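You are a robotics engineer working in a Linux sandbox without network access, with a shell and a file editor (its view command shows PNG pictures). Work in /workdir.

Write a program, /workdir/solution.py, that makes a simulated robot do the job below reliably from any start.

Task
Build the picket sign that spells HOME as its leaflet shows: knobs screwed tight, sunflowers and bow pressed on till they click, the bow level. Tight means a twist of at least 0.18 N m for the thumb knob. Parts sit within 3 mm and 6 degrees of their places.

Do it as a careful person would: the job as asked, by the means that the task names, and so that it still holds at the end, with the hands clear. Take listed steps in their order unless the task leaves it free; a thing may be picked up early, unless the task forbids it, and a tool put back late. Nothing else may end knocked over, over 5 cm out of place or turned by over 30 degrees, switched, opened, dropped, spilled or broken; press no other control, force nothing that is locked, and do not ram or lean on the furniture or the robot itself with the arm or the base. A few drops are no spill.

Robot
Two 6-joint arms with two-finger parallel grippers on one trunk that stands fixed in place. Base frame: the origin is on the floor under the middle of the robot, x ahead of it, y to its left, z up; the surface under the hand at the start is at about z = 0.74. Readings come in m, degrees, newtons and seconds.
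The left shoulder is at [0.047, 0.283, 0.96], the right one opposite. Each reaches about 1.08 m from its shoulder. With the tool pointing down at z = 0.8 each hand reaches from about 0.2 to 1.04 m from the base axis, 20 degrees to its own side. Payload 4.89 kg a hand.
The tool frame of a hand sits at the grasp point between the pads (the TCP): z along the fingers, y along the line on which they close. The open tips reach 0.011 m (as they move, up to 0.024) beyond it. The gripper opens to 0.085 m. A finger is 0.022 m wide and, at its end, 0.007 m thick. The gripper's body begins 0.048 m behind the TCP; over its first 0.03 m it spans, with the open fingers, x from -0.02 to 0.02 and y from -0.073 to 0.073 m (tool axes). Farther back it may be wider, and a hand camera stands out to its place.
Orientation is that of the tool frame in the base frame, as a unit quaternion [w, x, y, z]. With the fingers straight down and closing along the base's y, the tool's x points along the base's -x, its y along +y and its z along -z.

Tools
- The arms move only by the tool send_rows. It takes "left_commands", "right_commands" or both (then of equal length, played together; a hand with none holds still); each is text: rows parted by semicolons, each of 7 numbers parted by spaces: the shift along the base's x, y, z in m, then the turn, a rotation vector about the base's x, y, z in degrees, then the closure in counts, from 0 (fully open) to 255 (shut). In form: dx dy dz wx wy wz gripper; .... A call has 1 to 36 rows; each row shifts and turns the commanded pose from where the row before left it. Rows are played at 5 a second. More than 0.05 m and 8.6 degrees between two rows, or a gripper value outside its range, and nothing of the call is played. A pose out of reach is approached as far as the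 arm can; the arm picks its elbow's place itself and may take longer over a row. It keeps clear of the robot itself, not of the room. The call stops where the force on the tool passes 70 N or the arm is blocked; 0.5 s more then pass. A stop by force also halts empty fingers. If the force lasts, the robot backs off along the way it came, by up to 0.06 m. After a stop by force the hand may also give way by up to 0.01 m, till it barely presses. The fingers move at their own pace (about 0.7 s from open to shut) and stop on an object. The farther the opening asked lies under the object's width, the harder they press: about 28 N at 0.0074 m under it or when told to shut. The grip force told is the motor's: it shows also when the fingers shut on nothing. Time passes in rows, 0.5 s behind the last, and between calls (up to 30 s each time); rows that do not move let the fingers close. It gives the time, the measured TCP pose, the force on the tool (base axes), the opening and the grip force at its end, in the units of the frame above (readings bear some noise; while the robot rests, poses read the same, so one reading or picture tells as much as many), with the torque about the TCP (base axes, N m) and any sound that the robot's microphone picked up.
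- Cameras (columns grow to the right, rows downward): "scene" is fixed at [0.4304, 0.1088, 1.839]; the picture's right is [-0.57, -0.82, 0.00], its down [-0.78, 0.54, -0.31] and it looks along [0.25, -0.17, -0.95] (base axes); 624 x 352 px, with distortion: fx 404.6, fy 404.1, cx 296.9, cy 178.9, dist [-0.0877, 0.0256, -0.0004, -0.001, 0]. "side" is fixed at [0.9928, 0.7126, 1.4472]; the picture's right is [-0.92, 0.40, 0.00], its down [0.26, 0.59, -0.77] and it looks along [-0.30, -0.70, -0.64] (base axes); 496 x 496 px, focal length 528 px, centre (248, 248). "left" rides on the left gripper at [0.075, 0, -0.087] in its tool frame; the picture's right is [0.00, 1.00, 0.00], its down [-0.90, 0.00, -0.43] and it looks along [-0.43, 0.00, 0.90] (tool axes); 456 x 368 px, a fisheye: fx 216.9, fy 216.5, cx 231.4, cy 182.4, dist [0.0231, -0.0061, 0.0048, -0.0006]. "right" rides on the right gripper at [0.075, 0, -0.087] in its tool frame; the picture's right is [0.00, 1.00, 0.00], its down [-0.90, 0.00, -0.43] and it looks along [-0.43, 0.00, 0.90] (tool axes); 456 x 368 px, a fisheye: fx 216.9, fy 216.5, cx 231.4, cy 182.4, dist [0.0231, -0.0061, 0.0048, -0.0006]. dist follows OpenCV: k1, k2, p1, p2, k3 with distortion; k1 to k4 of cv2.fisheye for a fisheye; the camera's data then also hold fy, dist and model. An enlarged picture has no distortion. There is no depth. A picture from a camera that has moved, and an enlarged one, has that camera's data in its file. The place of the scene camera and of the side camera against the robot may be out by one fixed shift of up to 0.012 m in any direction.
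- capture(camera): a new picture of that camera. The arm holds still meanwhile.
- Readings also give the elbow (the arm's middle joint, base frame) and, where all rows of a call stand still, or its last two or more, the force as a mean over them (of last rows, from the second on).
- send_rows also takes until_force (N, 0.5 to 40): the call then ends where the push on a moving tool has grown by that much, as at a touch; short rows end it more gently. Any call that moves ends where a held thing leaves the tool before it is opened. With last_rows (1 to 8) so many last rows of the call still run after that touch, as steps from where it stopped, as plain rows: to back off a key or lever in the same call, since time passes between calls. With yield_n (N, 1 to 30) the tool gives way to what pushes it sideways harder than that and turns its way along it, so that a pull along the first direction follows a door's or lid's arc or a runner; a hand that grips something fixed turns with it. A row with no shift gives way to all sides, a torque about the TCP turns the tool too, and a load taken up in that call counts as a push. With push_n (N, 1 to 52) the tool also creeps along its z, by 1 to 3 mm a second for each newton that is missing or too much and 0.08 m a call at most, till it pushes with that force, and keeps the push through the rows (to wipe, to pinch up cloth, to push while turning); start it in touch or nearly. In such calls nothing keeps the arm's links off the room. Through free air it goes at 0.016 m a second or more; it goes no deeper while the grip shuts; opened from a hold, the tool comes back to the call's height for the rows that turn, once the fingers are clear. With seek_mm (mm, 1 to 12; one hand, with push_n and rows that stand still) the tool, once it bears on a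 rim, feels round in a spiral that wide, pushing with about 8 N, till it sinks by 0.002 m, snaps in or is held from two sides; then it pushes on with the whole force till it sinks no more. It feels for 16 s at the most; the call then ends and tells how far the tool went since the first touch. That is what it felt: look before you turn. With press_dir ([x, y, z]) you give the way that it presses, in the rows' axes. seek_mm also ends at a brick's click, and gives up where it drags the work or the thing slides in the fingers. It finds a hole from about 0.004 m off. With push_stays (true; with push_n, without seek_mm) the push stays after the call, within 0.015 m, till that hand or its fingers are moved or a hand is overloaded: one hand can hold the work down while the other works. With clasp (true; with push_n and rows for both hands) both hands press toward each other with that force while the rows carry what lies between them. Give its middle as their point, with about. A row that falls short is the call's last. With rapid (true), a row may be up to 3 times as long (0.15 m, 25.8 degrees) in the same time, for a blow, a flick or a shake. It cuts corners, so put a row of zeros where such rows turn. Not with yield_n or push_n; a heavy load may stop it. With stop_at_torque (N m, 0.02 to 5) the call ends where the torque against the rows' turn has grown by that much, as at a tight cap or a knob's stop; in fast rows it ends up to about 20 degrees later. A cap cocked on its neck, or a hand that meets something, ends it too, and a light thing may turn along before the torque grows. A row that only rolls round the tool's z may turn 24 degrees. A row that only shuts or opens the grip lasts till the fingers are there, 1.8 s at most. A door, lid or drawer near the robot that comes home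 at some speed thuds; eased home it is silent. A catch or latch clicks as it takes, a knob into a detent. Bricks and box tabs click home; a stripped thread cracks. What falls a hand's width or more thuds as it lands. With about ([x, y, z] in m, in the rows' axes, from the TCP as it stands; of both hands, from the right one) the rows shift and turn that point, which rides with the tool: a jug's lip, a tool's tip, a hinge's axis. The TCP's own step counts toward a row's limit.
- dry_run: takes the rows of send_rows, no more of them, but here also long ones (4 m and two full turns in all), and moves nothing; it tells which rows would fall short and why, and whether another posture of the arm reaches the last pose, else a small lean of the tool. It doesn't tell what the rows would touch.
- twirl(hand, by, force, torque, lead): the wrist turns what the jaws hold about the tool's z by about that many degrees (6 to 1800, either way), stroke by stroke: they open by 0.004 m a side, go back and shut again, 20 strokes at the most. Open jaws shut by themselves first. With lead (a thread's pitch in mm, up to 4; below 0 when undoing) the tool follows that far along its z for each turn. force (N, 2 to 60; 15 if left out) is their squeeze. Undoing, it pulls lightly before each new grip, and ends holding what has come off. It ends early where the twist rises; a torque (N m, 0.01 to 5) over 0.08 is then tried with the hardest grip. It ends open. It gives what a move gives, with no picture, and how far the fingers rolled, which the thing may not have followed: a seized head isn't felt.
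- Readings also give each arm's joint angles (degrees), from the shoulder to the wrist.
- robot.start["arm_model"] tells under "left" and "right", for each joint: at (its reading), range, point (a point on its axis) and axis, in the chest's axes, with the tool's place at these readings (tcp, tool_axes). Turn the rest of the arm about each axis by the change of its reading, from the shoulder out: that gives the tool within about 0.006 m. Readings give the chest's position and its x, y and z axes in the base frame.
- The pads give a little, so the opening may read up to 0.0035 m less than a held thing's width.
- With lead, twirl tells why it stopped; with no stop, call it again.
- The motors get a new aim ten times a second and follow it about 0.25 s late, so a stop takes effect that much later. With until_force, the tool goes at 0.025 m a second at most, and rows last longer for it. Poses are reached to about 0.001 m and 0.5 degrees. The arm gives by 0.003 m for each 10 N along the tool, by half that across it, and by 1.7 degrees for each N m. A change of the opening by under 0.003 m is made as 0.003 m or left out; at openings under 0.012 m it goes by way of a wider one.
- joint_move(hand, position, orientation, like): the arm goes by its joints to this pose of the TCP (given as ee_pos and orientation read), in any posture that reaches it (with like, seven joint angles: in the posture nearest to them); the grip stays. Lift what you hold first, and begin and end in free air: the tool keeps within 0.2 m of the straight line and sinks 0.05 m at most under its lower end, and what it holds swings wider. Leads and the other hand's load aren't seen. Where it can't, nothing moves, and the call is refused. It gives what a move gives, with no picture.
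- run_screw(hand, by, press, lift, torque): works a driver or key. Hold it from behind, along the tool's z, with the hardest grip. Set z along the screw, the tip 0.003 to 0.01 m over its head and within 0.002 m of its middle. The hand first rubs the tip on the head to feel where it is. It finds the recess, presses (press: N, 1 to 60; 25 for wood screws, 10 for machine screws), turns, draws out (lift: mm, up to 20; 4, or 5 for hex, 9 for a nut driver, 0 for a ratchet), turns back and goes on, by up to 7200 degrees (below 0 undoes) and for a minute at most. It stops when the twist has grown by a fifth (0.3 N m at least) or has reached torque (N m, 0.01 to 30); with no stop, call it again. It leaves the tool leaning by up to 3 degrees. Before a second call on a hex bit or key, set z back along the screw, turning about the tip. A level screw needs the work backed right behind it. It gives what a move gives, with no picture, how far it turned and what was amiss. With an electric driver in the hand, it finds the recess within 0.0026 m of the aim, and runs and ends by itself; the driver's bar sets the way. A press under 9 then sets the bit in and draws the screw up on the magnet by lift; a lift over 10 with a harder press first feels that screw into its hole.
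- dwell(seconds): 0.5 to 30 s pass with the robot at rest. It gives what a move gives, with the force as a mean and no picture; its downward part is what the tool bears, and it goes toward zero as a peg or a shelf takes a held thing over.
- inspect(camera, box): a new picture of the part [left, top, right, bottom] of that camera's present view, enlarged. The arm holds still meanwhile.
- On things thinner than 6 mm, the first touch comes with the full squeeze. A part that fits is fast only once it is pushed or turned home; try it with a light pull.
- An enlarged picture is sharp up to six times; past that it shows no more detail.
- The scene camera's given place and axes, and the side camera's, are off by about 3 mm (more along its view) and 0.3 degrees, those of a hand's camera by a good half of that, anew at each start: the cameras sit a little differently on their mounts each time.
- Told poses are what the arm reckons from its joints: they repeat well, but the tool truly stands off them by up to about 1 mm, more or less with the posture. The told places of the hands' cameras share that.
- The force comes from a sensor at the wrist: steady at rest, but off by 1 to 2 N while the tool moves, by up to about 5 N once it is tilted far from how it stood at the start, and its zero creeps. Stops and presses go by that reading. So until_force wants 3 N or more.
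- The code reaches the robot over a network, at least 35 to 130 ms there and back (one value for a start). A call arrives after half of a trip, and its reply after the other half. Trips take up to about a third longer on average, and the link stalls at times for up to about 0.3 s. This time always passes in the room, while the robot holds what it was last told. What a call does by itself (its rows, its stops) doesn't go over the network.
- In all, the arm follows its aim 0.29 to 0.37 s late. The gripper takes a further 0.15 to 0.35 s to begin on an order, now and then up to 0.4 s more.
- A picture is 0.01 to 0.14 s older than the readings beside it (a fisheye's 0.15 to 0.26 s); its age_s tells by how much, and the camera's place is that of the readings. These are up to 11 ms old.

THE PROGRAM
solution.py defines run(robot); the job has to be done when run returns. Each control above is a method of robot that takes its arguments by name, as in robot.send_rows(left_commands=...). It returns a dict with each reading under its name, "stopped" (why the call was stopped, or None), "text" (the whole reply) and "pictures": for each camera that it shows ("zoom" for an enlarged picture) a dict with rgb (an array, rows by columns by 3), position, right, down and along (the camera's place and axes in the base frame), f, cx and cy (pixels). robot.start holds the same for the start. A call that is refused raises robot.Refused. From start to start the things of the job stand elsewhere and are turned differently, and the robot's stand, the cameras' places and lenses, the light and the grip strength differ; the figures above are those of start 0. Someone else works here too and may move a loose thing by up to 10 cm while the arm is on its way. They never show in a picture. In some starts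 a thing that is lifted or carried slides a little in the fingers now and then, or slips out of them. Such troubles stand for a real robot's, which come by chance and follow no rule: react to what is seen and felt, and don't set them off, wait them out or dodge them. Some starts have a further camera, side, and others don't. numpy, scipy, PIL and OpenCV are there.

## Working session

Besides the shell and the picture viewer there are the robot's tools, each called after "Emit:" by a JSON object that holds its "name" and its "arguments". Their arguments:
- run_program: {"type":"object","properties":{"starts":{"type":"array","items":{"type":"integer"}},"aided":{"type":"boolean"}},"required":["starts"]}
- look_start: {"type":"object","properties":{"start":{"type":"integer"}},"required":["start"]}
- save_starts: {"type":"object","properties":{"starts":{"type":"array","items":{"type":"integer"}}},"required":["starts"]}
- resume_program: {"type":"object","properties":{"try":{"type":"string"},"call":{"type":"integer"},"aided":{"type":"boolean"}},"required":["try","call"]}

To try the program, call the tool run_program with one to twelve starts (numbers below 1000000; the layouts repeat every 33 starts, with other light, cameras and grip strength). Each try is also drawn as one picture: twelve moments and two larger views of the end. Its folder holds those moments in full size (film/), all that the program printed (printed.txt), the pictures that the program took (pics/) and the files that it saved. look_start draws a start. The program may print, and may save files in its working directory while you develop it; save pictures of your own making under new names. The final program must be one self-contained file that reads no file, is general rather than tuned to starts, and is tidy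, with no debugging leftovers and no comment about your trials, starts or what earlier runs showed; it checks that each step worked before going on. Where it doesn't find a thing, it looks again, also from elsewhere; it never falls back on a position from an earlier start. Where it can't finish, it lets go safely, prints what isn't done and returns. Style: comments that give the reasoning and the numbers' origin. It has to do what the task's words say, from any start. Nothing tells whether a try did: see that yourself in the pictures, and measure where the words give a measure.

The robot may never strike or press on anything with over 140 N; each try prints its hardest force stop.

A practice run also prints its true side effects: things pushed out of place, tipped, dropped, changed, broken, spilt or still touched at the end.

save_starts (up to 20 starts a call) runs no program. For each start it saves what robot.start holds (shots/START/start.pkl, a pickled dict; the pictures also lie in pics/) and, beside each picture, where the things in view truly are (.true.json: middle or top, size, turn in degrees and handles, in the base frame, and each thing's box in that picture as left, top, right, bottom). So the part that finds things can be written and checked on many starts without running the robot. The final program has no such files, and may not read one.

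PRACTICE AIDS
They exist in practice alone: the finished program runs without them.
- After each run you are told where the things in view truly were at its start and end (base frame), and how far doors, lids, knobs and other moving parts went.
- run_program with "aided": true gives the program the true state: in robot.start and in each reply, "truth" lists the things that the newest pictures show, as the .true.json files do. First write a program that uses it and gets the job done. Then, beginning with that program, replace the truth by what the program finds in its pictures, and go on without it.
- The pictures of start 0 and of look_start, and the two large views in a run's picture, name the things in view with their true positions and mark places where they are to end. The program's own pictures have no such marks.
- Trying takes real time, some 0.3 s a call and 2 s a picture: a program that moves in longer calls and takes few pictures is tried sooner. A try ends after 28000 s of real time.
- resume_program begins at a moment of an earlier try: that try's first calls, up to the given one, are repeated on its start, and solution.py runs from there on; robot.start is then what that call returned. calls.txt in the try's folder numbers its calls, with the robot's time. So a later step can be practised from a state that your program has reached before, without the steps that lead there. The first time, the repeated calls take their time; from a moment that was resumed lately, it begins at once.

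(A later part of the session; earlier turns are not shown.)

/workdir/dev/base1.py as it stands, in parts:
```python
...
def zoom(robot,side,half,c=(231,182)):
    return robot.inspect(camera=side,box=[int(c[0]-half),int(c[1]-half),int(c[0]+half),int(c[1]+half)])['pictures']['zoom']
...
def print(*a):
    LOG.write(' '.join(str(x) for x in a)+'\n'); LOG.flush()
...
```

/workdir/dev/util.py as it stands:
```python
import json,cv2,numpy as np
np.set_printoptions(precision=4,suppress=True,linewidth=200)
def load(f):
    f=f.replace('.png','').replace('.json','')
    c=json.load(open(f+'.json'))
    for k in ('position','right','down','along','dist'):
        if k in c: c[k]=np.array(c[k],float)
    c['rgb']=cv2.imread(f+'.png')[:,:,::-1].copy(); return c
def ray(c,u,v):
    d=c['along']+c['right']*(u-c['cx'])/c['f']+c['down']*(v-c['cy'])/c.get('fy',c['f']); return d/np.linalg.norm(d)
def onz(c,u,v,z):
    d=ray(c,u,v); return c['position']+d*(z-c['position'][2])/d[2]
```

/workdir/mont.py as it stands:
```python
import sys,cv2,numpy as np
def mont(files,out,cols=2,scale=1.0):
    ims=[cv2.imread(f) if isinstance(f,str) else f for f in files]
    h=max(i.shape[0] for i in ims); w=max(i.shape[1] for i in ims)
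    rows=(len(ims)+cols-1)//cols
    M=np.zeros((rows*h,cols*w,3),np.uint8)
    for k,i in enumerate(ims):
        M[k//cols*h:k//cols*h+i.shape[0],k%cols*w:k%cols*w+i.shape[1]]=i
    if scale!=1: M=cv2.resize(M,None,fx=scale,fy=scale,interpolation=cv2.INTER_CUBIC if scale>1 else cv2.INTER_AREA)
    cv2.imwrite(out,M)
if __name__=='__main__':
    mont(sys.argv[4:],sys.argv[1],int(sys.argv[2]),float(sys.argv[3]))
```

View /workdir/m.png

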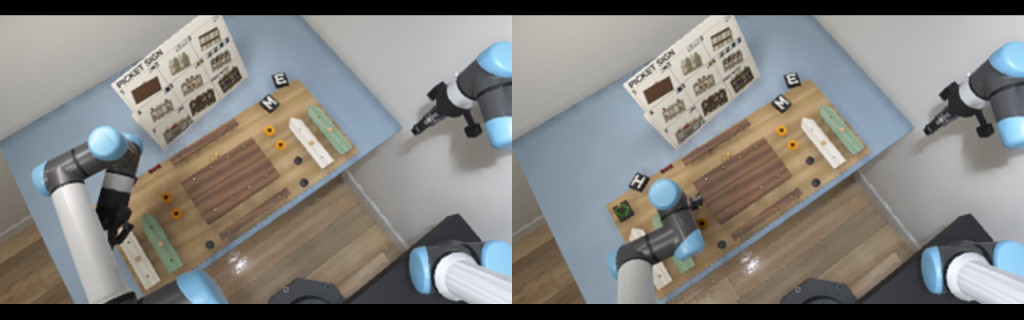

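```bash
cd /workdir; mkdir -p src; cat > src/10_geom.py <<'E'
import itertools

import cv2
import numpy as np
from scipy.spatial import ConvexHull
from scipy.spatial.transform import Rotation

MM = 0.001
UP = np.array([0.0, 0.0, 1.0])


# ---------------------------------------------------------------- geometry

def unit(v):
    return np.asarray(v, float) / np.linalg.norm(v)


def rot(vector):
    """Rotation matrix of a rotation vector in degrees."""
    return Rotation.from_rotvec(np.asarray(vector, float), degrees=True).as_matrix()


def rotvec(matrix):
    return Rotation.from_matrix(matrix).as_rotvec(degrees=True)


def rot_z(degrees):
    return rot([0, 0, degrees])


def swing(a, b):
    """Rotation vector (degrees) of the shortest turn from direction a to direction b."""
    axis = np.cross(a, b)
    sine = np.linalg.norm(axis)
    if sine < 1e-9:
        return np.zeros(3) if np.dot(a, b) > 0 else 180 * unit(np.cross(a, [0.6, 0.8, 0.1]))
    return axis / sine * np.degrees(np.arctan2(sine, np.dot(a, b)))


def angle(a, b):
    return float(np.linalg.norm(swing(a, b)))


def wrap(degrees, period=360):
    return (degrees + period / 2) % period - period / 2


def frame(place=(0, 0, 0), axes=None):
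    """A pose as a 4 x 4 matrix."""
    pose = np.eye(4)
    pose[:3, 3] = place
    if axes is not None:
        pose[:3, :3] = axes
    return pose


def inverse(pose):
    return frame(-pose[:3, :3].T @ pose[:3, 3], pose[:3, :3].T)


def carry(pose, points):
    """Points of a pose's own frame, in the frame that the pose is given in."""
    return np.asarray(points, float) @ pose[:3, :3].T + pose[:3, 3]


def shifted(pose, shift):
    return frame(pose[:3, 3] + shift, pose[:3, :3])


def heading(pose):
    return float(np.degrees(np.arctan2(pose[1, 0], pose[0, 0])))


def tilt(pose):
    return angle(pose[:3, 2], UP)


class Solid:
    """A convex body, given by its corners."""

    def __init__(self, corners):
        self.corners = np.asarray(corners, float)
        self.planes = np.unique(ConvexHull(self.corners).equations.round(7), axis=0)
        self.middle = self.corners.mean(0)
        self.radius = np.linalg.norm(self.corners - self.middle, axis=1).max()

    def crossed(self, eye, points, reach, margin):
        """Which sight lines eye + t (point - eye), 0 < t < reach, pass through the grown body."""
        slope = (points - eye) @ self.planes[:, :3].T
        start = self.planes[:, :3] @ eye + self.planes[:, 3] - margin
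        cut = -start / np.where(np.abs(slope) < 1e-12, 1e-12, slope)
        enter = np.where(slope <= -1e-12, cut, 0).max(1)
        leave = np.where(slope > -1e-12, cut, reach).min(1)
        return np.maximum(enter, 0) < np.minimum(leave, reach)

    def gap(self, points):
        """Distance of points from the body (a lower bound near corners; below 0 inside)."""
        return (points @ self.planes[:, :3].T + self.planes[:, 3]).max(1)


def ring(radius, z, x=0.0, y=0.0, count=28):
    """A level circle; like the three helpers below it takes millimetres and gives metres."""
    turn = np.arange(count) * 2 * np.pi / count
    return np.c_[x + radius * np.cos(turn), y + radius * np.sin(turn), np.full(count, z)] * MM


def outline(corners, z):
    return np.c_[np.asarray(corners, float), np.full(len(corners), z)] * MM


def prism(corners, bottom, top):
    return Solid(np.vstack([outline(corners, bottom), outline(corners, top)]))


def turned(profile, x=0.0, y=0.0, count=28):
    """A body of revolution from (radius, z) pairs."""
    return Solid(np.vstack([ring(radius, z, x, y, count) for radius, z in profile]))


def oblong(x0, x1, y0, y1):
    return [(x0, y0), (x1, y0), (x1, y1), (x0, y1)]
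E
cat > src/30_fit.py <<'E'


# ---------------------------------------------------------------- pictures and pose fitting

def tip_reach(opening):
    """How far the finger tips stand beyond the TCP: they swing on 57 mm links, from 11 mm when
    open to 24 mm when shut."""
    return 0.0241 - 0.057 + np.sqrt(0.057 ** 2 - (opening / 2 - 0.0062) ** 2)


def gripper_solids(opening):
    """Pads, finger links and body in the tool frame."""
    y, tip = opening / 2 / MM, tip_reach(opening) / MM
    solids = [prism(oblong(-38, 38, -38, 38), -75, -130), prism(oblong(-20, 20, -38, 38), -48, -80)]
    for side in (1, -1):
        solids.append(prism(oblong(-11, 11, side * y, side * (y + 7)), tip - 38, tip))
        links = [(9, y + 7, tip - 5), (9, y + 14, tip - 8), (13, y + 2, tip - 38),
                 (14, y + 22, tip - 36), (14, y / 2 + 54, tip - 50), (20, y + 2, tip - 46),
                 (20, 8, -60), (20, 70, -65)]
        solids.append(Solid([np.array([s * a, side * b, c]) * MM
                             for a, b, c in links for s in (1, -1)]))
    return solids


class View:
    """A hand camera's picture with the camera's corrected pose (x right, y down, z along)."""

    def __init__(self, picture, mount, opening, correction=np.eye(4)):
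        axes = np.array([picture['right'], picture['down'], picture['along']], float).T
        self.told = frame(picture['position'], Rotation.from_matrix(axes).as_matrix())
        self.tool = self.told @ inverse(mount)
        self.camera = self.told @ correction
        self.focal = np.array([picture['f'], picture.get('fy', picture['f'])], float)
        self.centre = np.array([picture['cx'], picture['cy']], float) - PIXEL_ORIGIN
        self.fisheye = picture['dist'] if picture.get('model') == 'fisheye' else None
        self.rgb = np.asarray(picture['rgb'], np.float32)
        self.gripper = [(solid, self.tool) for solid in gripper_solids(opening)]
        self.blurred = {}

    @property
    def eye(self):
        return self.camera[:3, 3]

    def local(self, points):
        return (np.asarray(points, float) - self.eye) @ self.camera[:3, :3]

    def project(self, points):
        local = self.local(points)
        if self.fisheye is None:
            return self.centre + self.focal * local[..., :2] / np.maximum(local[..., 2:], 1e-3)
        off = np.linalg.norm(local[..., :2], axis=-1, keepdims=True) + 1e-12
        theta = np.arctan2(off, local[..., 2:])
        bent = theta * (1 + sum(k * theta ** (2 * i + 2) for i, k in enumerate(self.fisheye)))
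        return self.centre + self.focal * local[..., :2] * bent / off

    def inside(self, pixels, border=2):
        size = np.array(self.rgb.shape[1::-1])
        return np.all((pixels > border) & (pixels < size - 1 - border), axis=-1)

    def colours(self, pixels, blur=0.7):
        """Colours at a 2-D array of pixel positions."""
        blur = max(0.7, round(blur * 2) / 2)
        if blur not in self.blurred:
            self.blurred[blur] = cv2.GaussianBlur(self.rgb, (0, 0), blur)
        return cv2.remap(self.blurred[blur], pixels.astype(np.float32), None, cv2.INTER_LINEAR,
                         borderMode=cv2.BORDER_REPLICATE)

    def blocked(self, points, bodies, reach=0.995, margin=MM):
        """Which sight lines to the points meet one of the (solid, pose) bodies."""
        hit = np.zeros(len(points), bool)
        rays = points - self.eye
        rays /= np.linalg.norm(rays, axis=1, keepdims=True)
        for solid, pose in bodies:
            near = np.linalg.norm(np.cross(rays, carry(pose, solid.middle) - self.eye), axis=1)
            test = (near < solid.radius + 2 * abs(margin)) & ~hit
            if test.any():
                back = inverse(pose)
                hit[test] = solid.crossed(carry(back, self.eye), carry(back, points[test]),
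                                          reach, margin)
        return hit


def along_loop(view, world, spacing):
    """Evenly spread points on a closed loop, with the loop's outward normals in the picture."""
    pixels = view.project(world)
    sides = np.roll(pixels, -1, 0) - pixels
    lengths = np.linalg.norm(sides, axis=1) + 1e-9
    ends = np.cumsum(lengths)
    count = int(np.clip(ends[-1] / spacing, 12, 160))
    at = (np.arange(count) + 0.5) * ends[-1] / count
    side = np.searchsorted(ends, at)
    share = (1 - (ends[side] - at) / lengths[side])[:, None]
    points = world[side] * (1 - share) + np.roll(world, -1, 0)[side] * share
    sense = np.sign(np.sum(pixels[:, 0] * sides[:, 1] - pixels[:, 1] * sides[:, 0]))
    return points, sense * sides[side][:, ::-1] * [1, -1] / lengths[side, None]


def contour(view, layer, pose, others):
    """Visible points of a layer's outline, with their normals."""
    points, normals = [], []
    for shape in layer.shapes:
        if isinstance(shape, Solid):
            world = carry(pose, shape.corners)
            hull = cv2.convexHull(view.project(world).astype(np.float32), returnPoints=False)
            on, normal = along_loop(view, world[hull[:, 0]], 4)
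            siblings = [(other, pose) for other in layer.shapes if other is not shape]
            free = ~view.blocked(on, siblings, 9, 0.2 * MM)
        else:
            on, normal = along_loop(view, carry(pose, shape), 4)
            free = np.full(len(on), (view.eye - on[0]) @ pose[:3, 2] > 0)
        points.append(on[free])
        normals.append(normal[free])
    points, normals = np.vstack(points), np.vstack(normals)
    seen = view.inside(view.project(points), 4) & (view.local(points)[:, 2] > 0.02)
    seen &= ~view.blocked(points, view.gripper, 9 if layer.shade is None else 0.995)
    seen &= ~view.blocked(points, others)
    seen &= ~view.blocked(points, [(solid, pose) for solid in layer.hidden_by], 0.995, 0)
    return points[seen], normals[seen]


def belonging(colours, inner, outer):
    """For each colour, the chance that it is the part's and not the surroundings', judged by
    histograms of the colours just inside and just outside the present outline."""
    cells = np.minimum(np.sqrt(np.maximum(colours, 0)) * 1.5, 23).astype(int) @ [576, 24, 1]
    counts = []
    for chosen in (cells[:, inner], cells[:, outer]):
        count = np.bincount(chosen.ravel(), minlength=24 ** 3).reshape(24, 24, 24) / chosen.size
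        counts.append(gaussian_filter(count, 0.6).ravel()[cells] + 1e-6)
    return counts[0] / (counts[0] + counts[1])


def find_edges(view, layer, points, normals, reach):
    """Search along each normal, up to reach metres, for the layer's edge.

    Returns the edges' offsets in metres and a weight that is 0 where there is no edge.
    """
    scale = view.focal[0] / view.local(points)[:, 2]
    step = max(1.0, float(np.median(scale)) * reach / 10)
    span = int(np.ceil(max(2.0, np.median(scale) * reach / step)))
    offsets = np.arange(-span - 5, span + 6)
    pixels = view.project(points)[:, None] + normals[:, None] * (offsets * step)[:, None]
    colours = view.colours(pixels, 0.6 * step)
    change = (colours[:, 2:] - colours[:, :-2]) / 2
    floor = 25 + (colours[:, 2:] + colours[:, :-2]).mean(2) / 2
    if layer.shade is None:
        strength = np.linalg.norm(change, axis=2) / np.sqrt(floor * 150)
        own = belonging(colours, offsets < -0.3 * span - 1, offsets > 0.3 * span + 1)
        sums = np.cumsum(own, 1) / 4
        drop = 2 * sums[:, 4:-5] - sums[:, :-9] - sums[:, 9:] - own[:, 5:-4] / 4 + own[:, 9:] / 4
        fitting = np.clip(drop[:, :2 * span + 1], 0.03, 1)
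    else:
        strength = np.maximum(0, -change @ layer.shade) / np.sqrt(floor * 150)
        fitting = 1.0
    before, here, after = (strength[:, 3 + i:4 + i + 2 * span] for i in range(3))
    nearness = np.exp(-0.5 * (offsets[5:-5] / span) ** 2)
    merit = np.sqrt(np.minimum(here, 0.25)) * fitting * nearness
    merit *= (here >= before) & (here > after) & (here > 0.012)
    rows, best = np.arange(len(points)), merit.argmax(1)
    low, top, high = before[rows, best], here[rows, best], after[rows, best]
    between = 0.5 * (high - low) / np.maximum(2 * top - low - high, 1e-6)
    found = (best - span + np.clip(between, -0.5, 0.5)) * step / scale
    return found, np.minimum(merit[rows, best] / nearness[best] / 0.2, 1) * (merit[rows, best] > 0)


def edge_equations(view, model, pose, reach, others):
    """Per outline point: its place, the direction in which a shift of it is seen, the shift
    that would bring it on the edge, and that edge's weight."""
    found = [(np.zeros((0, 3)), np.zeros((0, 3)), np.zeros(0), np.zeros(0))]
    for layer in model.layers:
        if reach > layer.reach:
            continue
        points, normals = contour(view, layer, pose, others)
        if len(points) < 4:
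            continue
        offsets, weights = find_edges(view, layer, points, normals, reach)
        local = view.local(points)
        slant = -(normals * local[:, :2]).sum(1) / local[:, 2]
        directions = np.c_[normals, slant] @ view.camera[:3, :3].T
        found.append((points, directions, offsets, weights * layer.weight))
    return [np.concatenate(column) for column in zip(*found)]


def robust(offsets, weights, reach):
    """Cauchy weights over the variance of one edge point (0.4 mm, as neighbours err alike)."""
    return weights / (1 + (offsets / (0.25 * reach)) ** 2) / max(0.4 * MM, 0.25 * reach) ** 2


class Fit:
    """A fitted pose; share is the part of the visible outline that lies on an edge."""

    def __init__(self, pose, share, count):
        self.pose, self.share, self.count = pose, share, count


def fit_pose(model, pose, views, reaches, spread, others=(), anchor=None):
    """Move a model till its outlines lie on the pictures' edges.

    reaches are the search widths of the rounds, in mm. spread says how far the pose may be
    expected to lie from the anchor (the first guess by default): mm along, then degrees about,
    the anchor's own axes.
    """
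    anchor = pose if anchor is None else anchor
    axes = np.kron(np.eye(2), anchor[:3, :3])
    sigma = np.r_[np.array(spread[:3]) * MM, np.radians(spread[3:])]
    prior = axes @ np.diag(sigma ** -2) @ axes.T
    for reach in np.array(reaches) * MM:
        parts = [edge_equations(view, model, pose, reach, others) for view in views]
        points, directions, offsets, weights = (np.concatenate(c) for c in zip(*parts))
        if len(points) < 8:
            return Fit(pose, 0.0, 0)
        rows = np.c_[directions, np.cross(points - pose[:3, 3], directions)]
        away = np.r_[pose[:3, 3] - anchor[:3, 3],
                     np.radians(rotvec(pose[:3, :3] @ anchor[:3, :3].T))]
        step = np.zeros(6)
        for width in (2, 1, 1, 1):
            weighted = rows.T * robust(offsets - rows @ step, weights, reach * width)
            step = np.linalg.solve(weighted @ rows + prior, weighted @ offsets - prior @ away)
        pose = frame(pose[:3, 3] + step[:3], rot(np.degrees(step[3:])) @ pose[:3, :3])
    close = np.exp(-0.5 * ((offsets - rows @ step) / (0.45 * reach)) ** 2)
    return Fit(pose, float(np.mean(close * np.minimum(2 * weights, 1))), len(points))


def fit_camera(model, pose, views):
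    """How the camera truly sits on its mount, from views of one thing with the hand turned.

    The told mount errs by about 1.6 mm and 0.2 degrees. That error turns with the hand while the
    thing stays, so both can be solved for together.
    """
    error, prior = np.zeros(6), np.diag(np.r_[[0] * 6, [(2 * MM) ** -2] * 3, [0.003 ** -2] * 3])
    for reach in np.array([5, 4, 3, 2, 2, 1.5, 1, 1, 1]) * MM:
        parts = []
        for view in views:
            points, directions, offsets, weights = edge_equations(view, model, pose, reach, ())
            seen = directions @ view.camera[:3, :3]
            rows = np.c_[directions, np.cross(points - pose[:3, 3], directions),
                         -seen, -np.cross(view.local(points), seen)]
            parts.append((rows, offsets, weights))
        rows, offsets, weights = (np.concatenate(c) for c in zip(*parts))
        step = np.zeros(12)
        for width in (2, 1, 1, 1):
            weighted = rows.T * robust(offsets - rows @ step, weights, reach * width) / 10
            step = np.linalg.solve(weighted @ rows + prior + np.eye(12),
                                   weighted @ offsets - prior @ np.r_[np.zeros(6), error])
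        pose = frame(pose[:3, 3] + step[:3], rot(np.degrees(step[3:6])) @ pose[:3, :3])
        error += step[6:]
        correction = frame(error[:3], rot(np.degrees(error[3:])))
        for view in views:
            view.camera = view.told @ correction
    return correction, pose
E
sed -i 's/^from scipy.spatial import ConvexHull/from scipy.ndimage import gaussian_filter\nfrom scipy.spatial import ConvexHull/' src/10_geom.py
cat > src/20_models.py <<'E'


# ---------------------------------------------------------------- the kit
# Sizes are in mm, measured in close-up pictures of the parts. Each part's frame has its origin in
# the middle of its underside, z out of the sign's face and x toward the sign's top (the ring).

PIXEL_ORIGIN = 0.5
BRIGHT, DARK = np.ones(3) / 3 ** 0.5, -np.ones(3) / 3 ** 0.5


class Layer:
    """Shapes of one colour: solids (their joint silhouette counts) or flat outlines.

    shade is the colour step from outside to inside, or None where it has to be learnt from the
    picture. Small details are only used once the search is no wider than reach (mm).
    """

    def __init__(self, shapes, shade=None, reach=99.0, weight=1.0, hidden_by=()):
        self.shapes, self.shade, self.reach = shapes, shade, reach * MM
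        self.weight, self.hidden_by = weight, hidden_by


class Model:
    def __init__(self, solids, layers):
        self.solids, self.layers = solids, layers
        self.corners = np.vstack([solid.corners for solid in solids])
        self.middle = (self.corners.min(0) + self.corners.max(0)) / 2
        self.radius = np.linalg.norm(self.corners - self.middle, axis=1).max()

    def at(self, pose):
        return [(solid, pose) for solid in self.solids]


ROWS = (-62.5, 62.5)
COLUMNS = (99.0, 33.0, -33.0, -99.0)
PEG_TOP = 28.0
PEGS = [turned([(3, 0), (3, PEG_TOP - 2), (1.8, PEG_TOP)], x, y, 16) for x in ROWS for y in COLUMNS]
PANEL = prism(oblong(-85, 85, -145, 145), -12, 0)
BACK = Model([PANEL] + PEGS, [Layer([PANEL], weight=0.3, hidden_by=PEGS), Layer(PEGS, reach=3)])

PICKET_OUTLINE = [(-94.5, -26), (92.5, -26), (118.5, 0), (92.5, 26), (-94.5, 26)]
SLAT = prism(PICKET_OUTLINE, 0, 9)
BOSS = prism(oblong(-7.5, 7.5, -7.5, 7.5), 9, 16)
PICKET = Model([SLAT, BOSS], [Layer([SLAT], weight=0.5),
                              Layer([ring(3.6, 9, x) for x in ROWS], DARK, 3, 3)])

BAR = prism(oblong(-13, 13, -135, 135), 0, 9)
RAIL = Model([BAR], [Layer([BAR], weight=0.5),
                     Layer([ring(3.6, 9, 0, y) for y in COLUMNS], DARK, 3, 3)])

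KNOB_HEAD = turned([(13.2, 4), (13.2, 16), (9, 17.3), (3, 18)])
KNOB_HUB = turned([(9, 0), (9, 4)])
KNOB = Model([KNOB_HEAD, KNOB_HUB], [Layer([KNOB_HEAD, KNOB_HUB])])

PLATE = prism(oblong(-28, 28, -25, 25), 0, 14)
PLAQUE = Model([PLATE], [Layer([PLATE])])
E
cat > dev/vis.py <<'E'
import glob,json,sys,time
exec(''.join(open(f).read() for f in sorted(glob.glob('/workdir/src/[1-4]*.py'))))
np.set_printoptions(precision=3,suppress=True,linewidth=200)
sys.path.insert(0,'/workdir/dev'); sys.path.insert(0,'/workdir')
from util import load
from mont import mont
import pickle
def mount_of(start,side):
    c=start['pictures'][side]; m=start['arm_model'][side]
    T=frame(start[side+'_ee_pos'],Rotation.from_matrix(np.array(m['tool_axes']).T).as_matrix())
    A=Rotation.from_matrix(np.array([c['right'],c['down'],c['along']]).T).as_matrix()
    return inverse(T)@frame(c['position'],A)
def draw(view,model,pose,others=(),s=2,reach=1.0,grip=False):
    im=cv2.resize(view.rgb.astype(np.uint8)[:,:,::-1],None,fx=s,fy=s,interpolation=cv2.INTER_CUBIC).copy()
    for L in model.layers:
        p,n=contour(view,L,pose,others)
        if len(p)<4: continue
        o,w=find_edges(view,L,p,n,reach*MM)
        for u,oo,ww in zip(view.project(p),o,w):
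            cv2.circle(im,tuple(np.round(((u+.5)*s-.5)*16).astype(int).tolist()),12,(0,255,0) if ww>.3 and abs(oo)<.4*MM*reach else (0,0,255),-1,cv2.LINE_AA,4)
    if grip:
        for so,T in view.gripper:
            w=carry(T,so.corners)
            if (view.local(w)[:,2]>0.005).all(): cv2.polylines(im,[cv2.convexHull(((view.project(w)+.5)*s).astype(np.int32))],True,(255,255,0),1)
    return im
def rect(view,pose,z,hx,hy,res=0.1,grid=5):
    xs=np.arange(hx,-hx,-res); ys=np.arange(hy,-hy,-res)
    P=np.stack(np.broadcast_arrays(xs[:,None],ys[None,:],z),-1)*MM
    im=view.colours(view.project(carry(pose,P))).astype(np.uint8)[:,:,::-1].copy()
    if grid:
        for x in range(-200,201,grid):
            for y in range(-200,201,grid):
                cv2.circle(im,(int(round((hy-y)/res)),int(round((hx-x)/res))),2 if x==0 or y==0 else 1,(255,0,255),-1)
    return im
def show(T): return '%s tilt %.2f head %.2f'%((T[:3,3]*1000).round(2),tilt(T),heading(T))
E
cat > dev/t1.py <<'E'
exec(open('/workdir/dev/vis.py').read())
st=pickle.load(open('/workdir/shots/0/start.pkl','rb')); M=mount_of(st,'left')
fs=sorted(glob.glob('/workdir/runs/006_start0/pics/*zoom.png'))
for sel in ([0,1,2,3,4],[0,1,2,3,4,5,6,7],[0,1,3,4,5]):
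    V=[View(load(fs[i]),M,0.085) for i in sel]
    t=time.time()
    f=fit_pose(BACK,frame([0.6865,-0.015,0.761]),V,[8,6,4,3],[20,20,20,3,3,10])
    C,T=fit_camera(BACK,f.pose,V); print(time.time()-t,show(T),C[:3,3]*1000,rotvec(C[:3,:3]),'true mount',(M@C)[:3,3]*1000,(M@C)[:3,2],(M@C)[:3,0])
    for v in V:
        f=fit_pose(BACK,T,[v],[1,1,1],[20,20,20,3,3,10]); print('  ',show(f.pose),f.share,f.count)
    if len(sel)==8: pickle.dump(C,open('/workdir/dev/C0.pkl','wb')); mont([draw(V[i],BACK,T,grip=True) for i in (0,1)],'/workdir/m.png',2)
E
python3 dev/t1.py
```

```text
0.2782576084136963 [687.58 -15.62 764.28] tilt 0.11 head 0.13 [0.0278 0.6776 0.3447] [-0.0574 -0.0421 -0.0214] true mount [ 73.6229  -0.6759 -86.7945] [-0.4305  0.      0.9026] [-0.0001  1.     -0.    ]
   [687.76 -15.44 764.02] tilt 0.22 head 0.17 0.39118163485764657 260
   [687.61 -15.72 764.25] tilt 0.17 head 0.12 0.4237470518741387 262
   [687.54 -15.58 764.4 ] tilt 0.05 head 0.07 0.43367204209423177 258
   [687.38 -15.68 764.42] tilt 0.05 head 0.19 0.43125379742192305 263
   [687.71 -15.52 764.36] tilt 0.10 head 0.15 0.45787263625450064 257
0.4159688949584961 [687.46 -15.65 762.93] tilt 0.06 head 0.03 [0.1337 0.2806 1.4684] [-0.0449 -0.1153  0.0633] true mount [ 73.4986  -0.569  -85.6094] [-0.4303 -0.0013  0.9027] [-0.0019  1.      0.0005]
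   [687.82 -15.51 762.82] tilt 0.21 head 0.06 0.38520145664857397 260
   [687.68 -15.65 763.06] tilt 0.11 head 0.01 0.42109380300833743 262
   [687.52 -15.46 763.2 ] tilt 0.07 head -0.03 0.4331258371813889 258
   [687.29 -15.74 763.22] tilt 0.08 head 0.09 0.43019841525046393 263
   [687.6  -15.45 763.17] tilt 0.07 head 0.04 0.4552686553386167 257
   [687.14 -15.65 762.86] tilt 0.06 head -0.05 0.48290132224827087 281
   [687.4  -15.4  762.52] tilt 0.19 head 0.10 0.3991446439847545 291
   [687.6  -16.24 762.57] tilt 0.01 head 0.05 0.405361882859256 291
0.25780820846557617 [687.49 -15.6  762.45] tilt 0.04 head 0.11 [0.0573 0.0797 1.9228] [-0.047  -0.0706 -0.0014] true mount [ 73.4848  -0.645  -85.1126] [-0.4304 -0.0005  0.9027] [-0.0006  1.      0.0003]
   [687.82 -15.48 762.33] tilt 0.19 head 0.15 0.3827835417045969 260
   [687.65 -15.63 762.56] tilt 0.12 head 0.09 0.421676274295713 262
   [687.33 -15.76 762.72] tilt 0.08 head 0.17 0.42996844021556124 263
   [687.59 -15.48 762.67] tilt 0.09 head 0.12 0.4585714762804226 257
   [687.34 -15.5  762.39] tilt 0.05 head 0.03 0.48180282635545013 283
```

View /workdir/m.png

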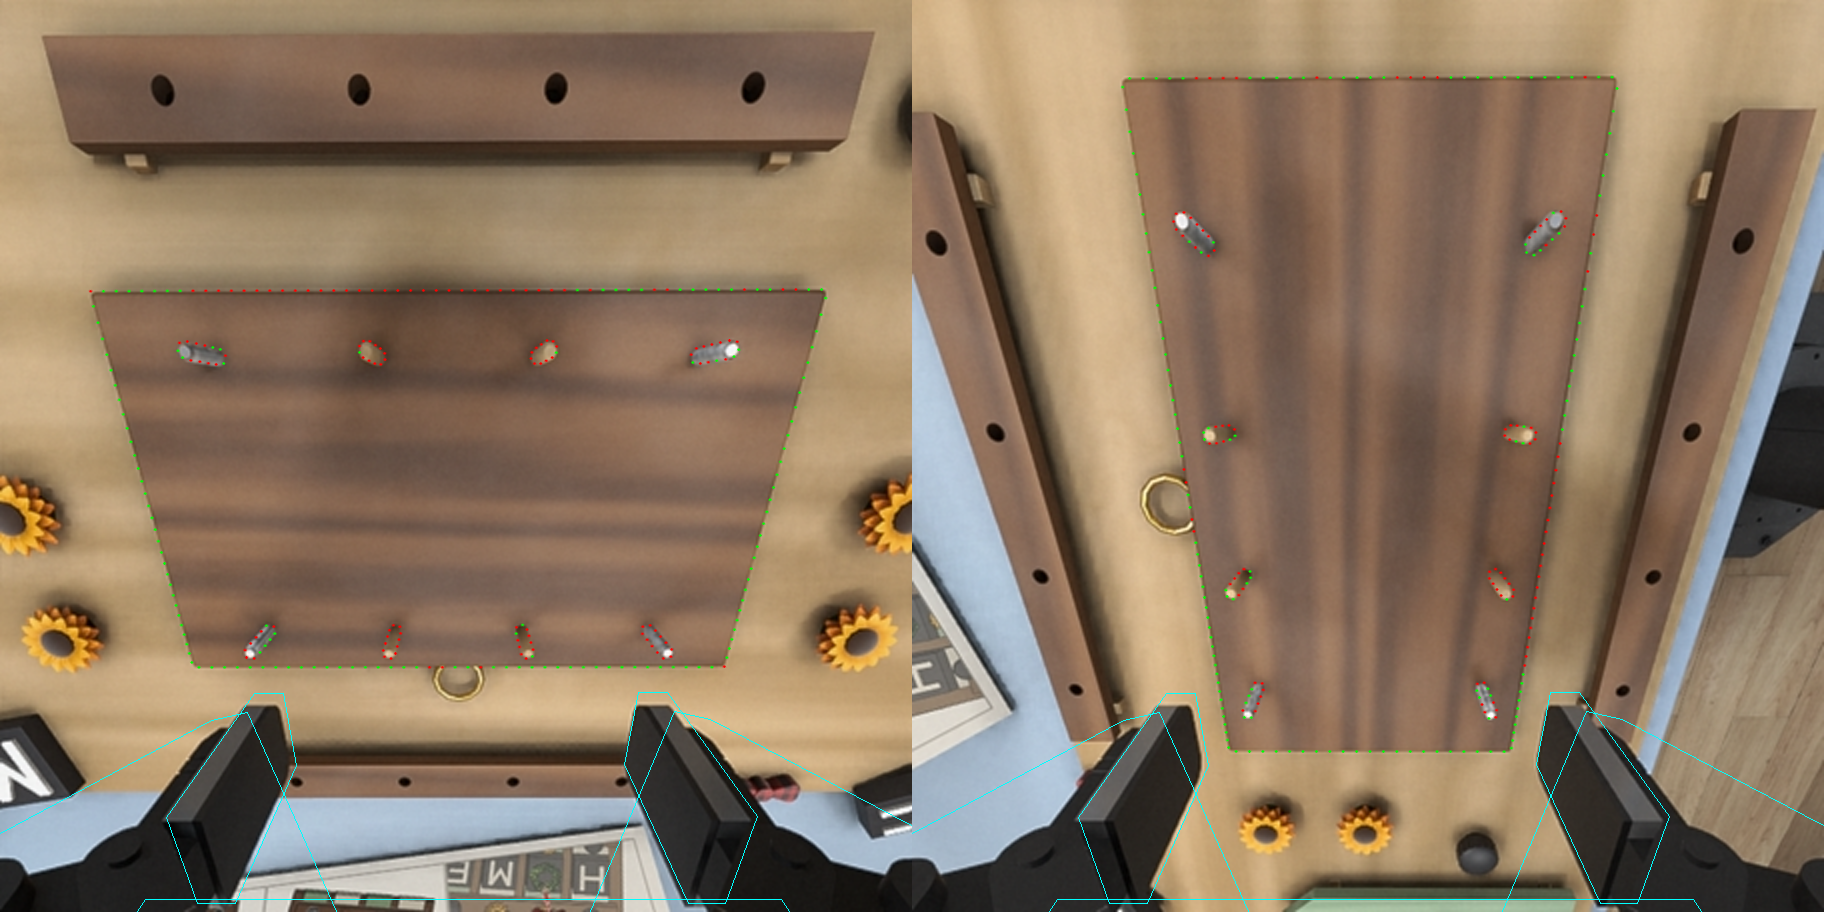

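```bash
cd /workdir; cat > dev/t2.py <<'E'
exec(open('/workdir/dev/vis.py').read())
st=pickle.load(open('/workdir/shots/0/start.pkl','rb')); M=mount_of(st,'left'); C=pickle.load(open('/workdir/dev/C0.pkl','rb'))
fs=sorted(glob.glob('/workdir/runs/006_start0/pics/*zoom.png'))
V=[View(load(f),M,0.085,C) for f in fs[:20]]
T=frame([0.68746,-0.01565,0.76293])
for pg in PEGS:
    m=Model([pg],[Layer([pg])]); f=fit_pose(m,T,V[:8],[2,1.5,1,1,1],[5,5,5,.001,.001,.001])
    o=np.concatenate([edge_equations(v,m,f.pose,MM,())[2] for v in V[:8]])
    print((pg.middle*1000).round(1),(f.pose[:3,3]*1000+pg.middle*1000*[1,1,0]).round(2),round(f.share,2),np.median(o)*1000)
def edges(model,T,views,li=0,ax=((1,0,0),(-1,0,0),(0,1,0),(0,-1,0)),reach=1.5):
    for v in views:
        p,n=contour(v,model.layers[li],T,()); o,w=find_edges(v,model.layers[li],p,n,reach*MM)
        d=n@v.camera[:3,:2].T@T[:3,:3]; d[:,2]=0; d/=np.linalg.norm(d,axis=1,keepdims=True)
        print('   ',[round(float(np.median(o[s]))*1000,2) if (s:=(d@a>0.7)&(w>.3)).any() else None for a in ax])
edges(BACK,T,V[:8])
print('holes')
for name,pts,views in (('rail',[(0.547,-0.015+y/1000,0.766) for y in COLUMNS],V[:8]),('picket',[(0.572,0.285,0.766),(0.697,0.285,0.766)],V[18:20]+V[8:12])):
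  for p in pts:
    m=Model([SLAT],[Layer([ring(3.6,0)],DARK)]); f=fit_pose(m,frame(p),views,[3,2,1.5,1,1,1],[5,5,5,.001,.001,.001])
    o=np.concatenate([edge_equations(v,m,f.pose,MM,())[2] for v in views]); print(name,show(f.pose),round(f.share,2),np.median(o)*1000)
f=fit_pose(PICKET,frame([0.6345,0.285,0.757]),V[18:20],[6,4,3,2,1,1],[10]*6); print('picket',show(f.pose),f.share); edges(PICKET,f.pose,V[18:20]); TP=f.pose
f=fit_pose(RAIL,frame([0.547,-0.015,0.757]),V[:8],[6,4,3,2,1,1],[10]*6); print('rail',show(f.pose),f.share); edges(RAIL,f.pose,V[:8])
f=fit_pose(KNOB,frame([0.613,0.221,0.749]),V[8:10],[6,4,3,2,1,1,.6],[10]*6); print('knob',show(f.pose),f.share);edges(KNOB,f.pose,V[8:10]); TK=f.pose
f=fit_pose(PLAQUE,frame([0.8205,0.37,0.749]),V[12:14],[6,4,3,2,1,1],[10]*6); print('wreath',show(f.pose),f.share);edges(PLAQUE,f.pose,V[12:14]); TW=f.pose
f=fit_pose(PLAQUE,frame([0.877,0.279,0.749],rot_z(124)),V[16:18],[8,8,6,6,4,3,2,1,1],[10,10,10,20,20,20]); print('H',show(f.pose),f.share);edges(PLAQUE,f.pose,V[16:18]); TH=f.pose
ims=[rect(V[16],TH,16,32,32)]
MR=mount_of(st,'right')
for i,p,y in ((29,[0.843,-0.289,0.749],11),(30,[0.901,-0.382,0.745],-21)):
    v=View(load(fs[i]),MR,0.085); f=fit_pose(PLAQUE,frame(p,rot_z(y)),[v],[8,6,4,3,2,1,1],[10,10,10,20,20,20]); print(show(f.pose),f.share); ims.append(rect(v,f.pose,16,32,32))
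ims+=[rect(V[12],TW,32,32,32),rect(V[14],frame([0.865,0.175,0.749]),11,32,32),cv2.resize(draw(V[9],KNOB,TK),(640,640))]
mont(ims,'/workdir/m.png',3)
E
python3 dev/t2.py
```

```text
[-62.5  99.   18. ] [625.13  83.49 762.27] 0.58 -0.26148811953827356
[-62.5  33.   18. ] [625.63  17.5  762.46] 0.6 -0.10721742563170317
[-62.5 -33.   18. ] [625.54 -48.58 762.41] 0.61 -0.09799901182883156
[-62.5 -99.   18. ] [ 625.27 -114.99  762.29] 0.49 -0.44923237353368317
[62.5 99.  18. ] [749.41  83.75 761.88] 0.57 -0.07741500035719574
[62.5 33.  18. ] [749.71  17.41 762.16] 0.54 -0.20694796874762533
[ 62.5 -33.   18. ] [749.87 -48.65 761.95] 0.45 -0.056062089989963336
[ 62.5 -99.   18. ] [ 749.61 -114.81  762.12] 0.56 -0.1259751058901887
    [0.07, 0.09, 0.15, -0.15]
    [0.22, -0.03, 0.07, 0.05]
    [0.24, 0.11, 0.35, -0.13]
    [-0.09, 0.39, 0.06, 0.22]
    [0.25, 0.12, 0.23, 0.06]
    [-0.24, 0.25, 0.03, -0.09]
    [-0.07, 0.14, 0.15, 0.24]
    [0.02, -0.14, 1.42, -0.05]
holes
rail [546.99  83.38 766.76] tilt 0.00 head -0.00 0.85 -0.029703732585818318
rail [547.15  17.32 766.63] tilt 0.00 head 0.00 0.85 -0.10400966955240293
rail [547.2  -48.84 766.58] tilt 0.00 head 0.00 0.89 -0.05267169820123733
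rail [ 547.17 -114.98  766.46] tilt 0.00 head 0.00 0.85 -0.033777354007173424
picket [573.55 283.94 766.22] tilt 0.00 head -0.00 0.84 -0.20804436663578743
picket [698.35 284.07 765.95] tilt 0.00 head -0.00 0.81 -0.20645975025391572
picket [635.78 283.98 757.28] tilt 0.35 head 0.07 0.8707088939137787
    [0.12, 0.6, 0.02, 0.01]
    [0.04, 0.41, 0.05, -0.02]
rail [547.31 -15.76 757.74] tilt 1.01 head 0.05 0.5482166614238417
    [0.25, -0.16, -0.05, -0.04]
    [0.22, -0.1, None, 0.48]
    [-0.06, 0.41, 0.35, -0.09]
    [-0.21, 0.26, 0.09, None]
    [-0.07, 0.53, 0.25, None]
    [-0.19, 0.16, None, None]
    [-0.06, 0.14, None, None]
    [0.2, -0.23, None, -0.11]
knob [613.47 220.08 750.08] tilt 2.86 head 1.80 0.4656389533478701
    [-0.01, 0.35, 0.25, 0.25]
    [0.46, 0.37, -0.01, -0.9]
wreath [820.89 368.95 749.19] tilt 0.45 head 0.04 0.8608003587549182
    [-0.02, 0.05, 0.03, 0.06]
    [-0.02, -0.11, 0.01, -0.03]
H [875.92 278.   749.08] tilt 14.30 head 121.81 0.8295771458469492
    [-0.02, -0.04, 0.0, -0.21]
    [-0.01, -0.19, -0.4, 0.13]
[ 844.01 -286.34  747.67] tilt 1.26 head 11.15 0.9467297030954605
[ 891.18 -381.55  757.31] tilt 13.44 head -18.88 0.5743224355141023
```

View /workdir/m.png

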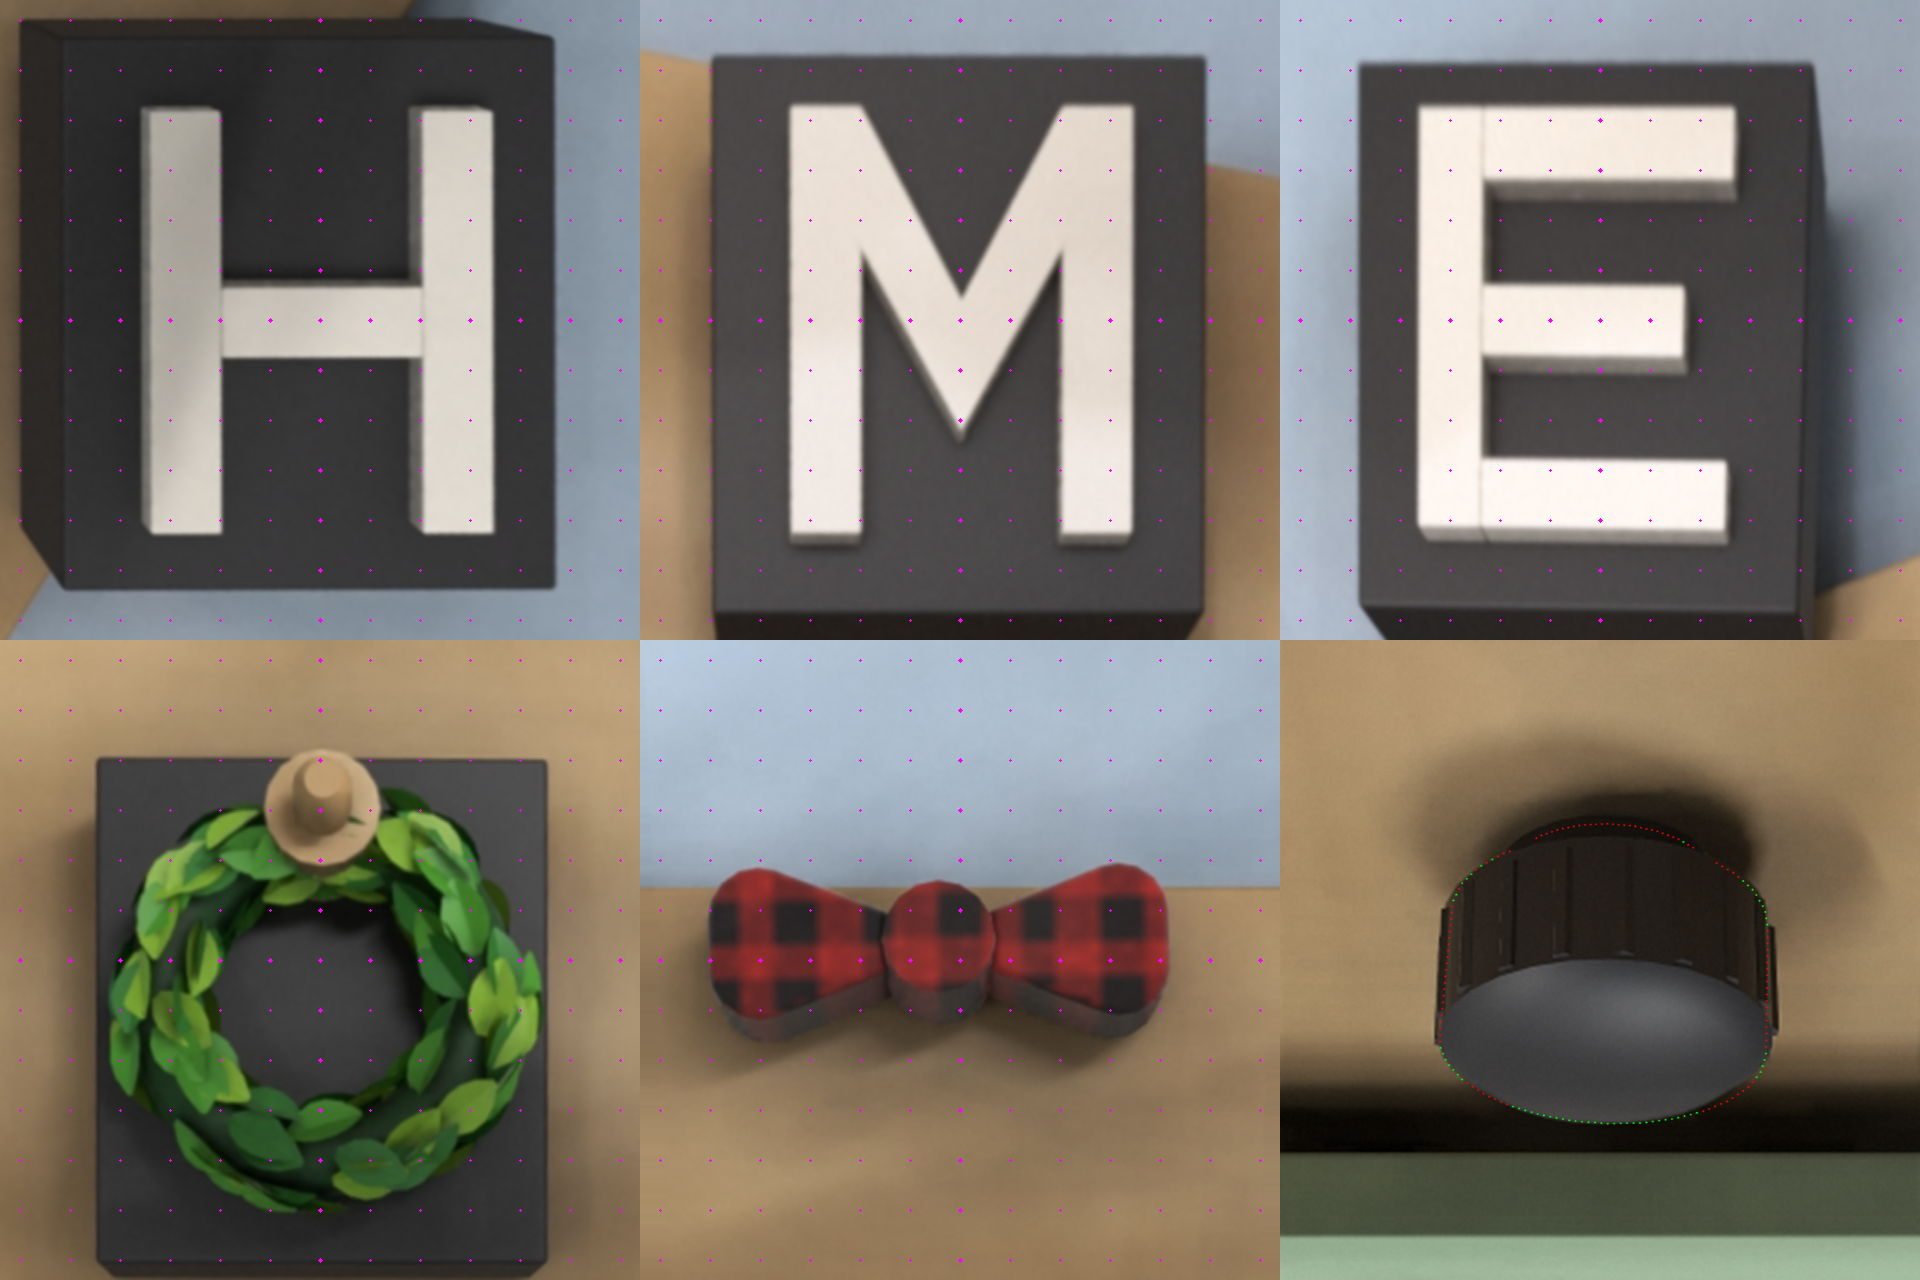

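```bash
cd /workdir; cat > dev/t3.py <<'E'
exec(open('/workdir/dev/vis.py').read())
from scipy.optimize import minimize
st=pickle.load(open('/workdir/shots/0/start.pkl','rb')); M=mount_of(st,'left'); C=pickle.load(open('/workdir/dev/C0.pkl','rb'))
fs=sorted(glob.glob('/workdir/runs/006_start0/pics/*zoom.png'))
V=[View(load(f),M,0.085,C) for f in fs[:20]]
W=[View(load('/workdir/runs/003_start0/pics/%03d_zoom'%i),M,0.085,C) for i in (12,14,19,21)]
def tune(make,x0,p0,views,steps,z=None):
    x=np.array(x0,float)
    def sc(x):
        f=fit_pose(make(x),p0,views,[1,.7],[3,3,.05,.01,.01,3]); return f.share
    p0=fit_pose(make(x),p0,views,[4,3,2,1],[5,5,.05,.01,.01,10]).pose
    best=sc(x)
    for st in steps:
        for rep in range(2):
            for i in range(len(x)):
                for s in (st,-st):
                    while True:
                        y=x.copy(); y[i]+=s; v=sc(y)
                        if v>best+1e-3: best,x=v,y
                        else: break
            p0=fit_pose(make(x),p0,views,[1,.7],[3,3,.05,.01,.01,3]).pose; best=sc(x)
    print(x,best,show(p0)); return make(x),p0
def knob(x):
    a=turned([(x[0],x[1]),(x[0],x[2]),(9,x[3]),(3,18)]); b=turned([(x[4],0),(x[4],x[1])]); return Model([a,b],[Layer([a,b])])
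vs=[V[8],V[9],W[0]]
m,T=tune(knob,[13.2,4,16,17.3,9],frame([0.6135,0.2201,0.7493]),vs,[.6,.2]); ims=[draw(v,m,T,s=1) for v in vs[:2]]
def sun(x):
    a=turned([(x[0],x[1]),(x[0]*.7,x[2]),(2,21)]); b=turned([(x[3],0),(x[3],10)]); p=turned([(x[4],x[5]),(x[6],x[7])])
    return Model([a,b],[Layer([a]),Layer([b],hidden_by=[p]),Layer([p])])
vs=[V[10],V[11],W[1]]
m,T=tune(sun,[7.5,19,20.3,8.5,16.5,14,15,18],frame([0.6905,0.194,0.7493]),vs,[.6,.2]); ims+=[draw(v,m,T,s=1) for v in vs[:2]]
def bow(x):
    k=turned([(x[0],0),(x[0],x[1])]); L=[prism([(s*a,t*b) for a,b in ((x[2],5),(x[3],16.5),(x[3],19.5),(x[4],21.8),(2.5,x[5])) for s in (1,-1)],0,x[6]) for t in (1,-1)]
    return Model([k]+L,[Layer([k]+L)])
vs=[V[14],V[15],W[3]]
m,T=tune(bow,[5.7,11,3,7.5,6,23,10],frame([0.8665,0.177,0.7493]),vs,[.6,.2]); ims+=[draw(v,m,T,s=1) for v in vs[:2]]
def post(x):
    a=turned([(x[0],14),(x[0],x[1])],x[2]); b=turned([(x[3],x[1]),(x[3],x[4]),(1.9,32)],x[2])
    return Model([a,b],[Layer([PLATE],weight=3,hidden_by=[turned([(24,14),(24,23)]),a]),Layer([turned([(x[0],x[1]-.5),(x[0],x[1])],x[2]),b])])
vs=[V[12],V[13],W[2]]
m,T=tune(post,[6,25,18,3,30.5],frame([0.8209,0.369,0.7493]),vs,[.6,.2]); ims+=[draw(v,m,T,s=1) for v in vs[:2]]
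mont(ims,'/workdir/m.png',4)
E
python3 dev/t3.py; cat > dev/t4.py <<'E'
exec(open('/workdir/dev/vis.py').read())
S={}
for s in range(20):
  st=pickle.load(open(f'/workdir/shots/{s}/start.pkl','rb'))
  for side in ('left','right'):
    v=View(st['pictures'][side],mount_of(st,side),0.085)
    th=json.load(open(f'/workdir/shots/{s}/pics/000_scene.true.json'))['things']
    def col(P):
        P=np.array(P,float).reshape(-1,3); u=v.project(P); ok=v.inside(u)&~v.blocked(P,v.gripper,margin=.004)&(np.linalg.norm(u-v.centre,axis=1)<190)
        return np.median(v.colours(u[ok][None])[0],0) if ok.any() else None
    b=np.array([t for t in th if t['name']=='sign back'][0]['centre'])
    g=lambda c,rx,ry,z:[(c[0]+x,c[1]+y,z) for x in np.linspace(-rx,rx,5) for y in np.linspace(-ry,ry,5)]
    board=col(g(b+[-0.117,0,0],0.006,0.15,0.749)+g(b+[0,0.16,0],0.1,0.004,.749)+g(b+[0,-0.16,0],0.1,0.004,.749))
    S.setdefault('board raw',[]).append(board)
    def add(n,c):
        if c is not None: S.setdefault(n,[]).append(c/board*100)
    add('table',col(g(b+[0,0.5 if side=='left' else -.52,0],0.1,0.02,0.74))); add('back',col(g(b,0.04,0.1,0.76)))
    for t in th:
        c=np.array(t['centre']); n=t['name']
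        if abs(c[1]-v.eye[1])>0.3: continue
        if 'picket' in n: add(n,col(g(c,0.015,0.015,c[2])))
        if 'rail' in n: add(n,col(g(c,0.003,0.1,0.766)))
        if 'knob' in n: add(n,col(g(c,0.005,0.005,0.764)))
        if 'sun' in n: add(n,col(carry(frame([c[0],c[1],0.766]),ring(12,0))))
for n,a in S.items():
    a=np.array(a); q=lambda x:np.percentile(x,[0,10,50,90,100]).round(2)
    print(n,len(a),'G',q(a[:,1]).round(),'R/G',q(a[:,0]/a[:,1]),'B/G',q(a[:,2]/a[:,1]))
E
python3 dev/t4.py
```

```text
[13.8  6.  15.4 17.3  9.2] 0.6247074074819277 [613.84 219.87 749.25] tilt 0.00 head 3.73
[ 8.1 17.6 19.3  9.3 14.9 14.  17.  18. ] 0.4949549212137364 [690.8  193.93 749.32] tilt 0.00 head 3.17
[ 5.7 11.8  2.8  7.5  6.  23.  10.6] 0.785693924444736 [866.81 177.1  749.28] tilt 0.00 head 0.78
[ 6.  25.4 18.   2.8 30.5] 0.8881321379770374 [820.87 369.02 749.11] tilt 0.01 head 0.07
board raw 40 G [117. 132. 158. 185. 204.] R/G [1.15 1.18 1.21 1.26 1.27] B/G [0.69 0.7  0.73 0.77 0.81]
table 40 G [ 75.  88. 110. 125. 134.] R/G [0.74 0.75 0.76 0.77 0.78] B/G [1.39 1.42 1.46 1.5  1.57]
back 40 G [54. 59. 65. 70. 72.] R/G [1.07 1.08 1.11 1.13 1.16] B/G [1.01 1.02 1.05 1.08 1.12]
white picket 40 G [120. 124. 140. 163. 177.] R/G [0.79 0.84 0.86 0.88 0.91] B/G [1.19 1.22 1.26 1.32 1.35]
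green picket 39 G [ 86.  96. 113. 126. 129.] R/G [0.73 0.74 0.75 0.77 0.79] B/G [1.03 1.04 1.1  1.13 1.18]
cross rail 54 G [36. 42. 65. 74. 77.] R/G [1.05 1.07 1.11 1.16 1.22] B/G [0.93 0.98 1.05 1.09 1.11]
thumb knob 60 G [34. 43. 50. 66. 77.] R/G [0.82 0.84 0.85 0.87 0.95] B/G [1.24 1.33 1.36 1.4  1.43]
sunflower button 40 G [ 82.  87.  93.  99. 107.] R/G [1.08 1.16 1.21 1.25 1.27] B/G [0.42 0.43 0.47 0.54 0.64]
```

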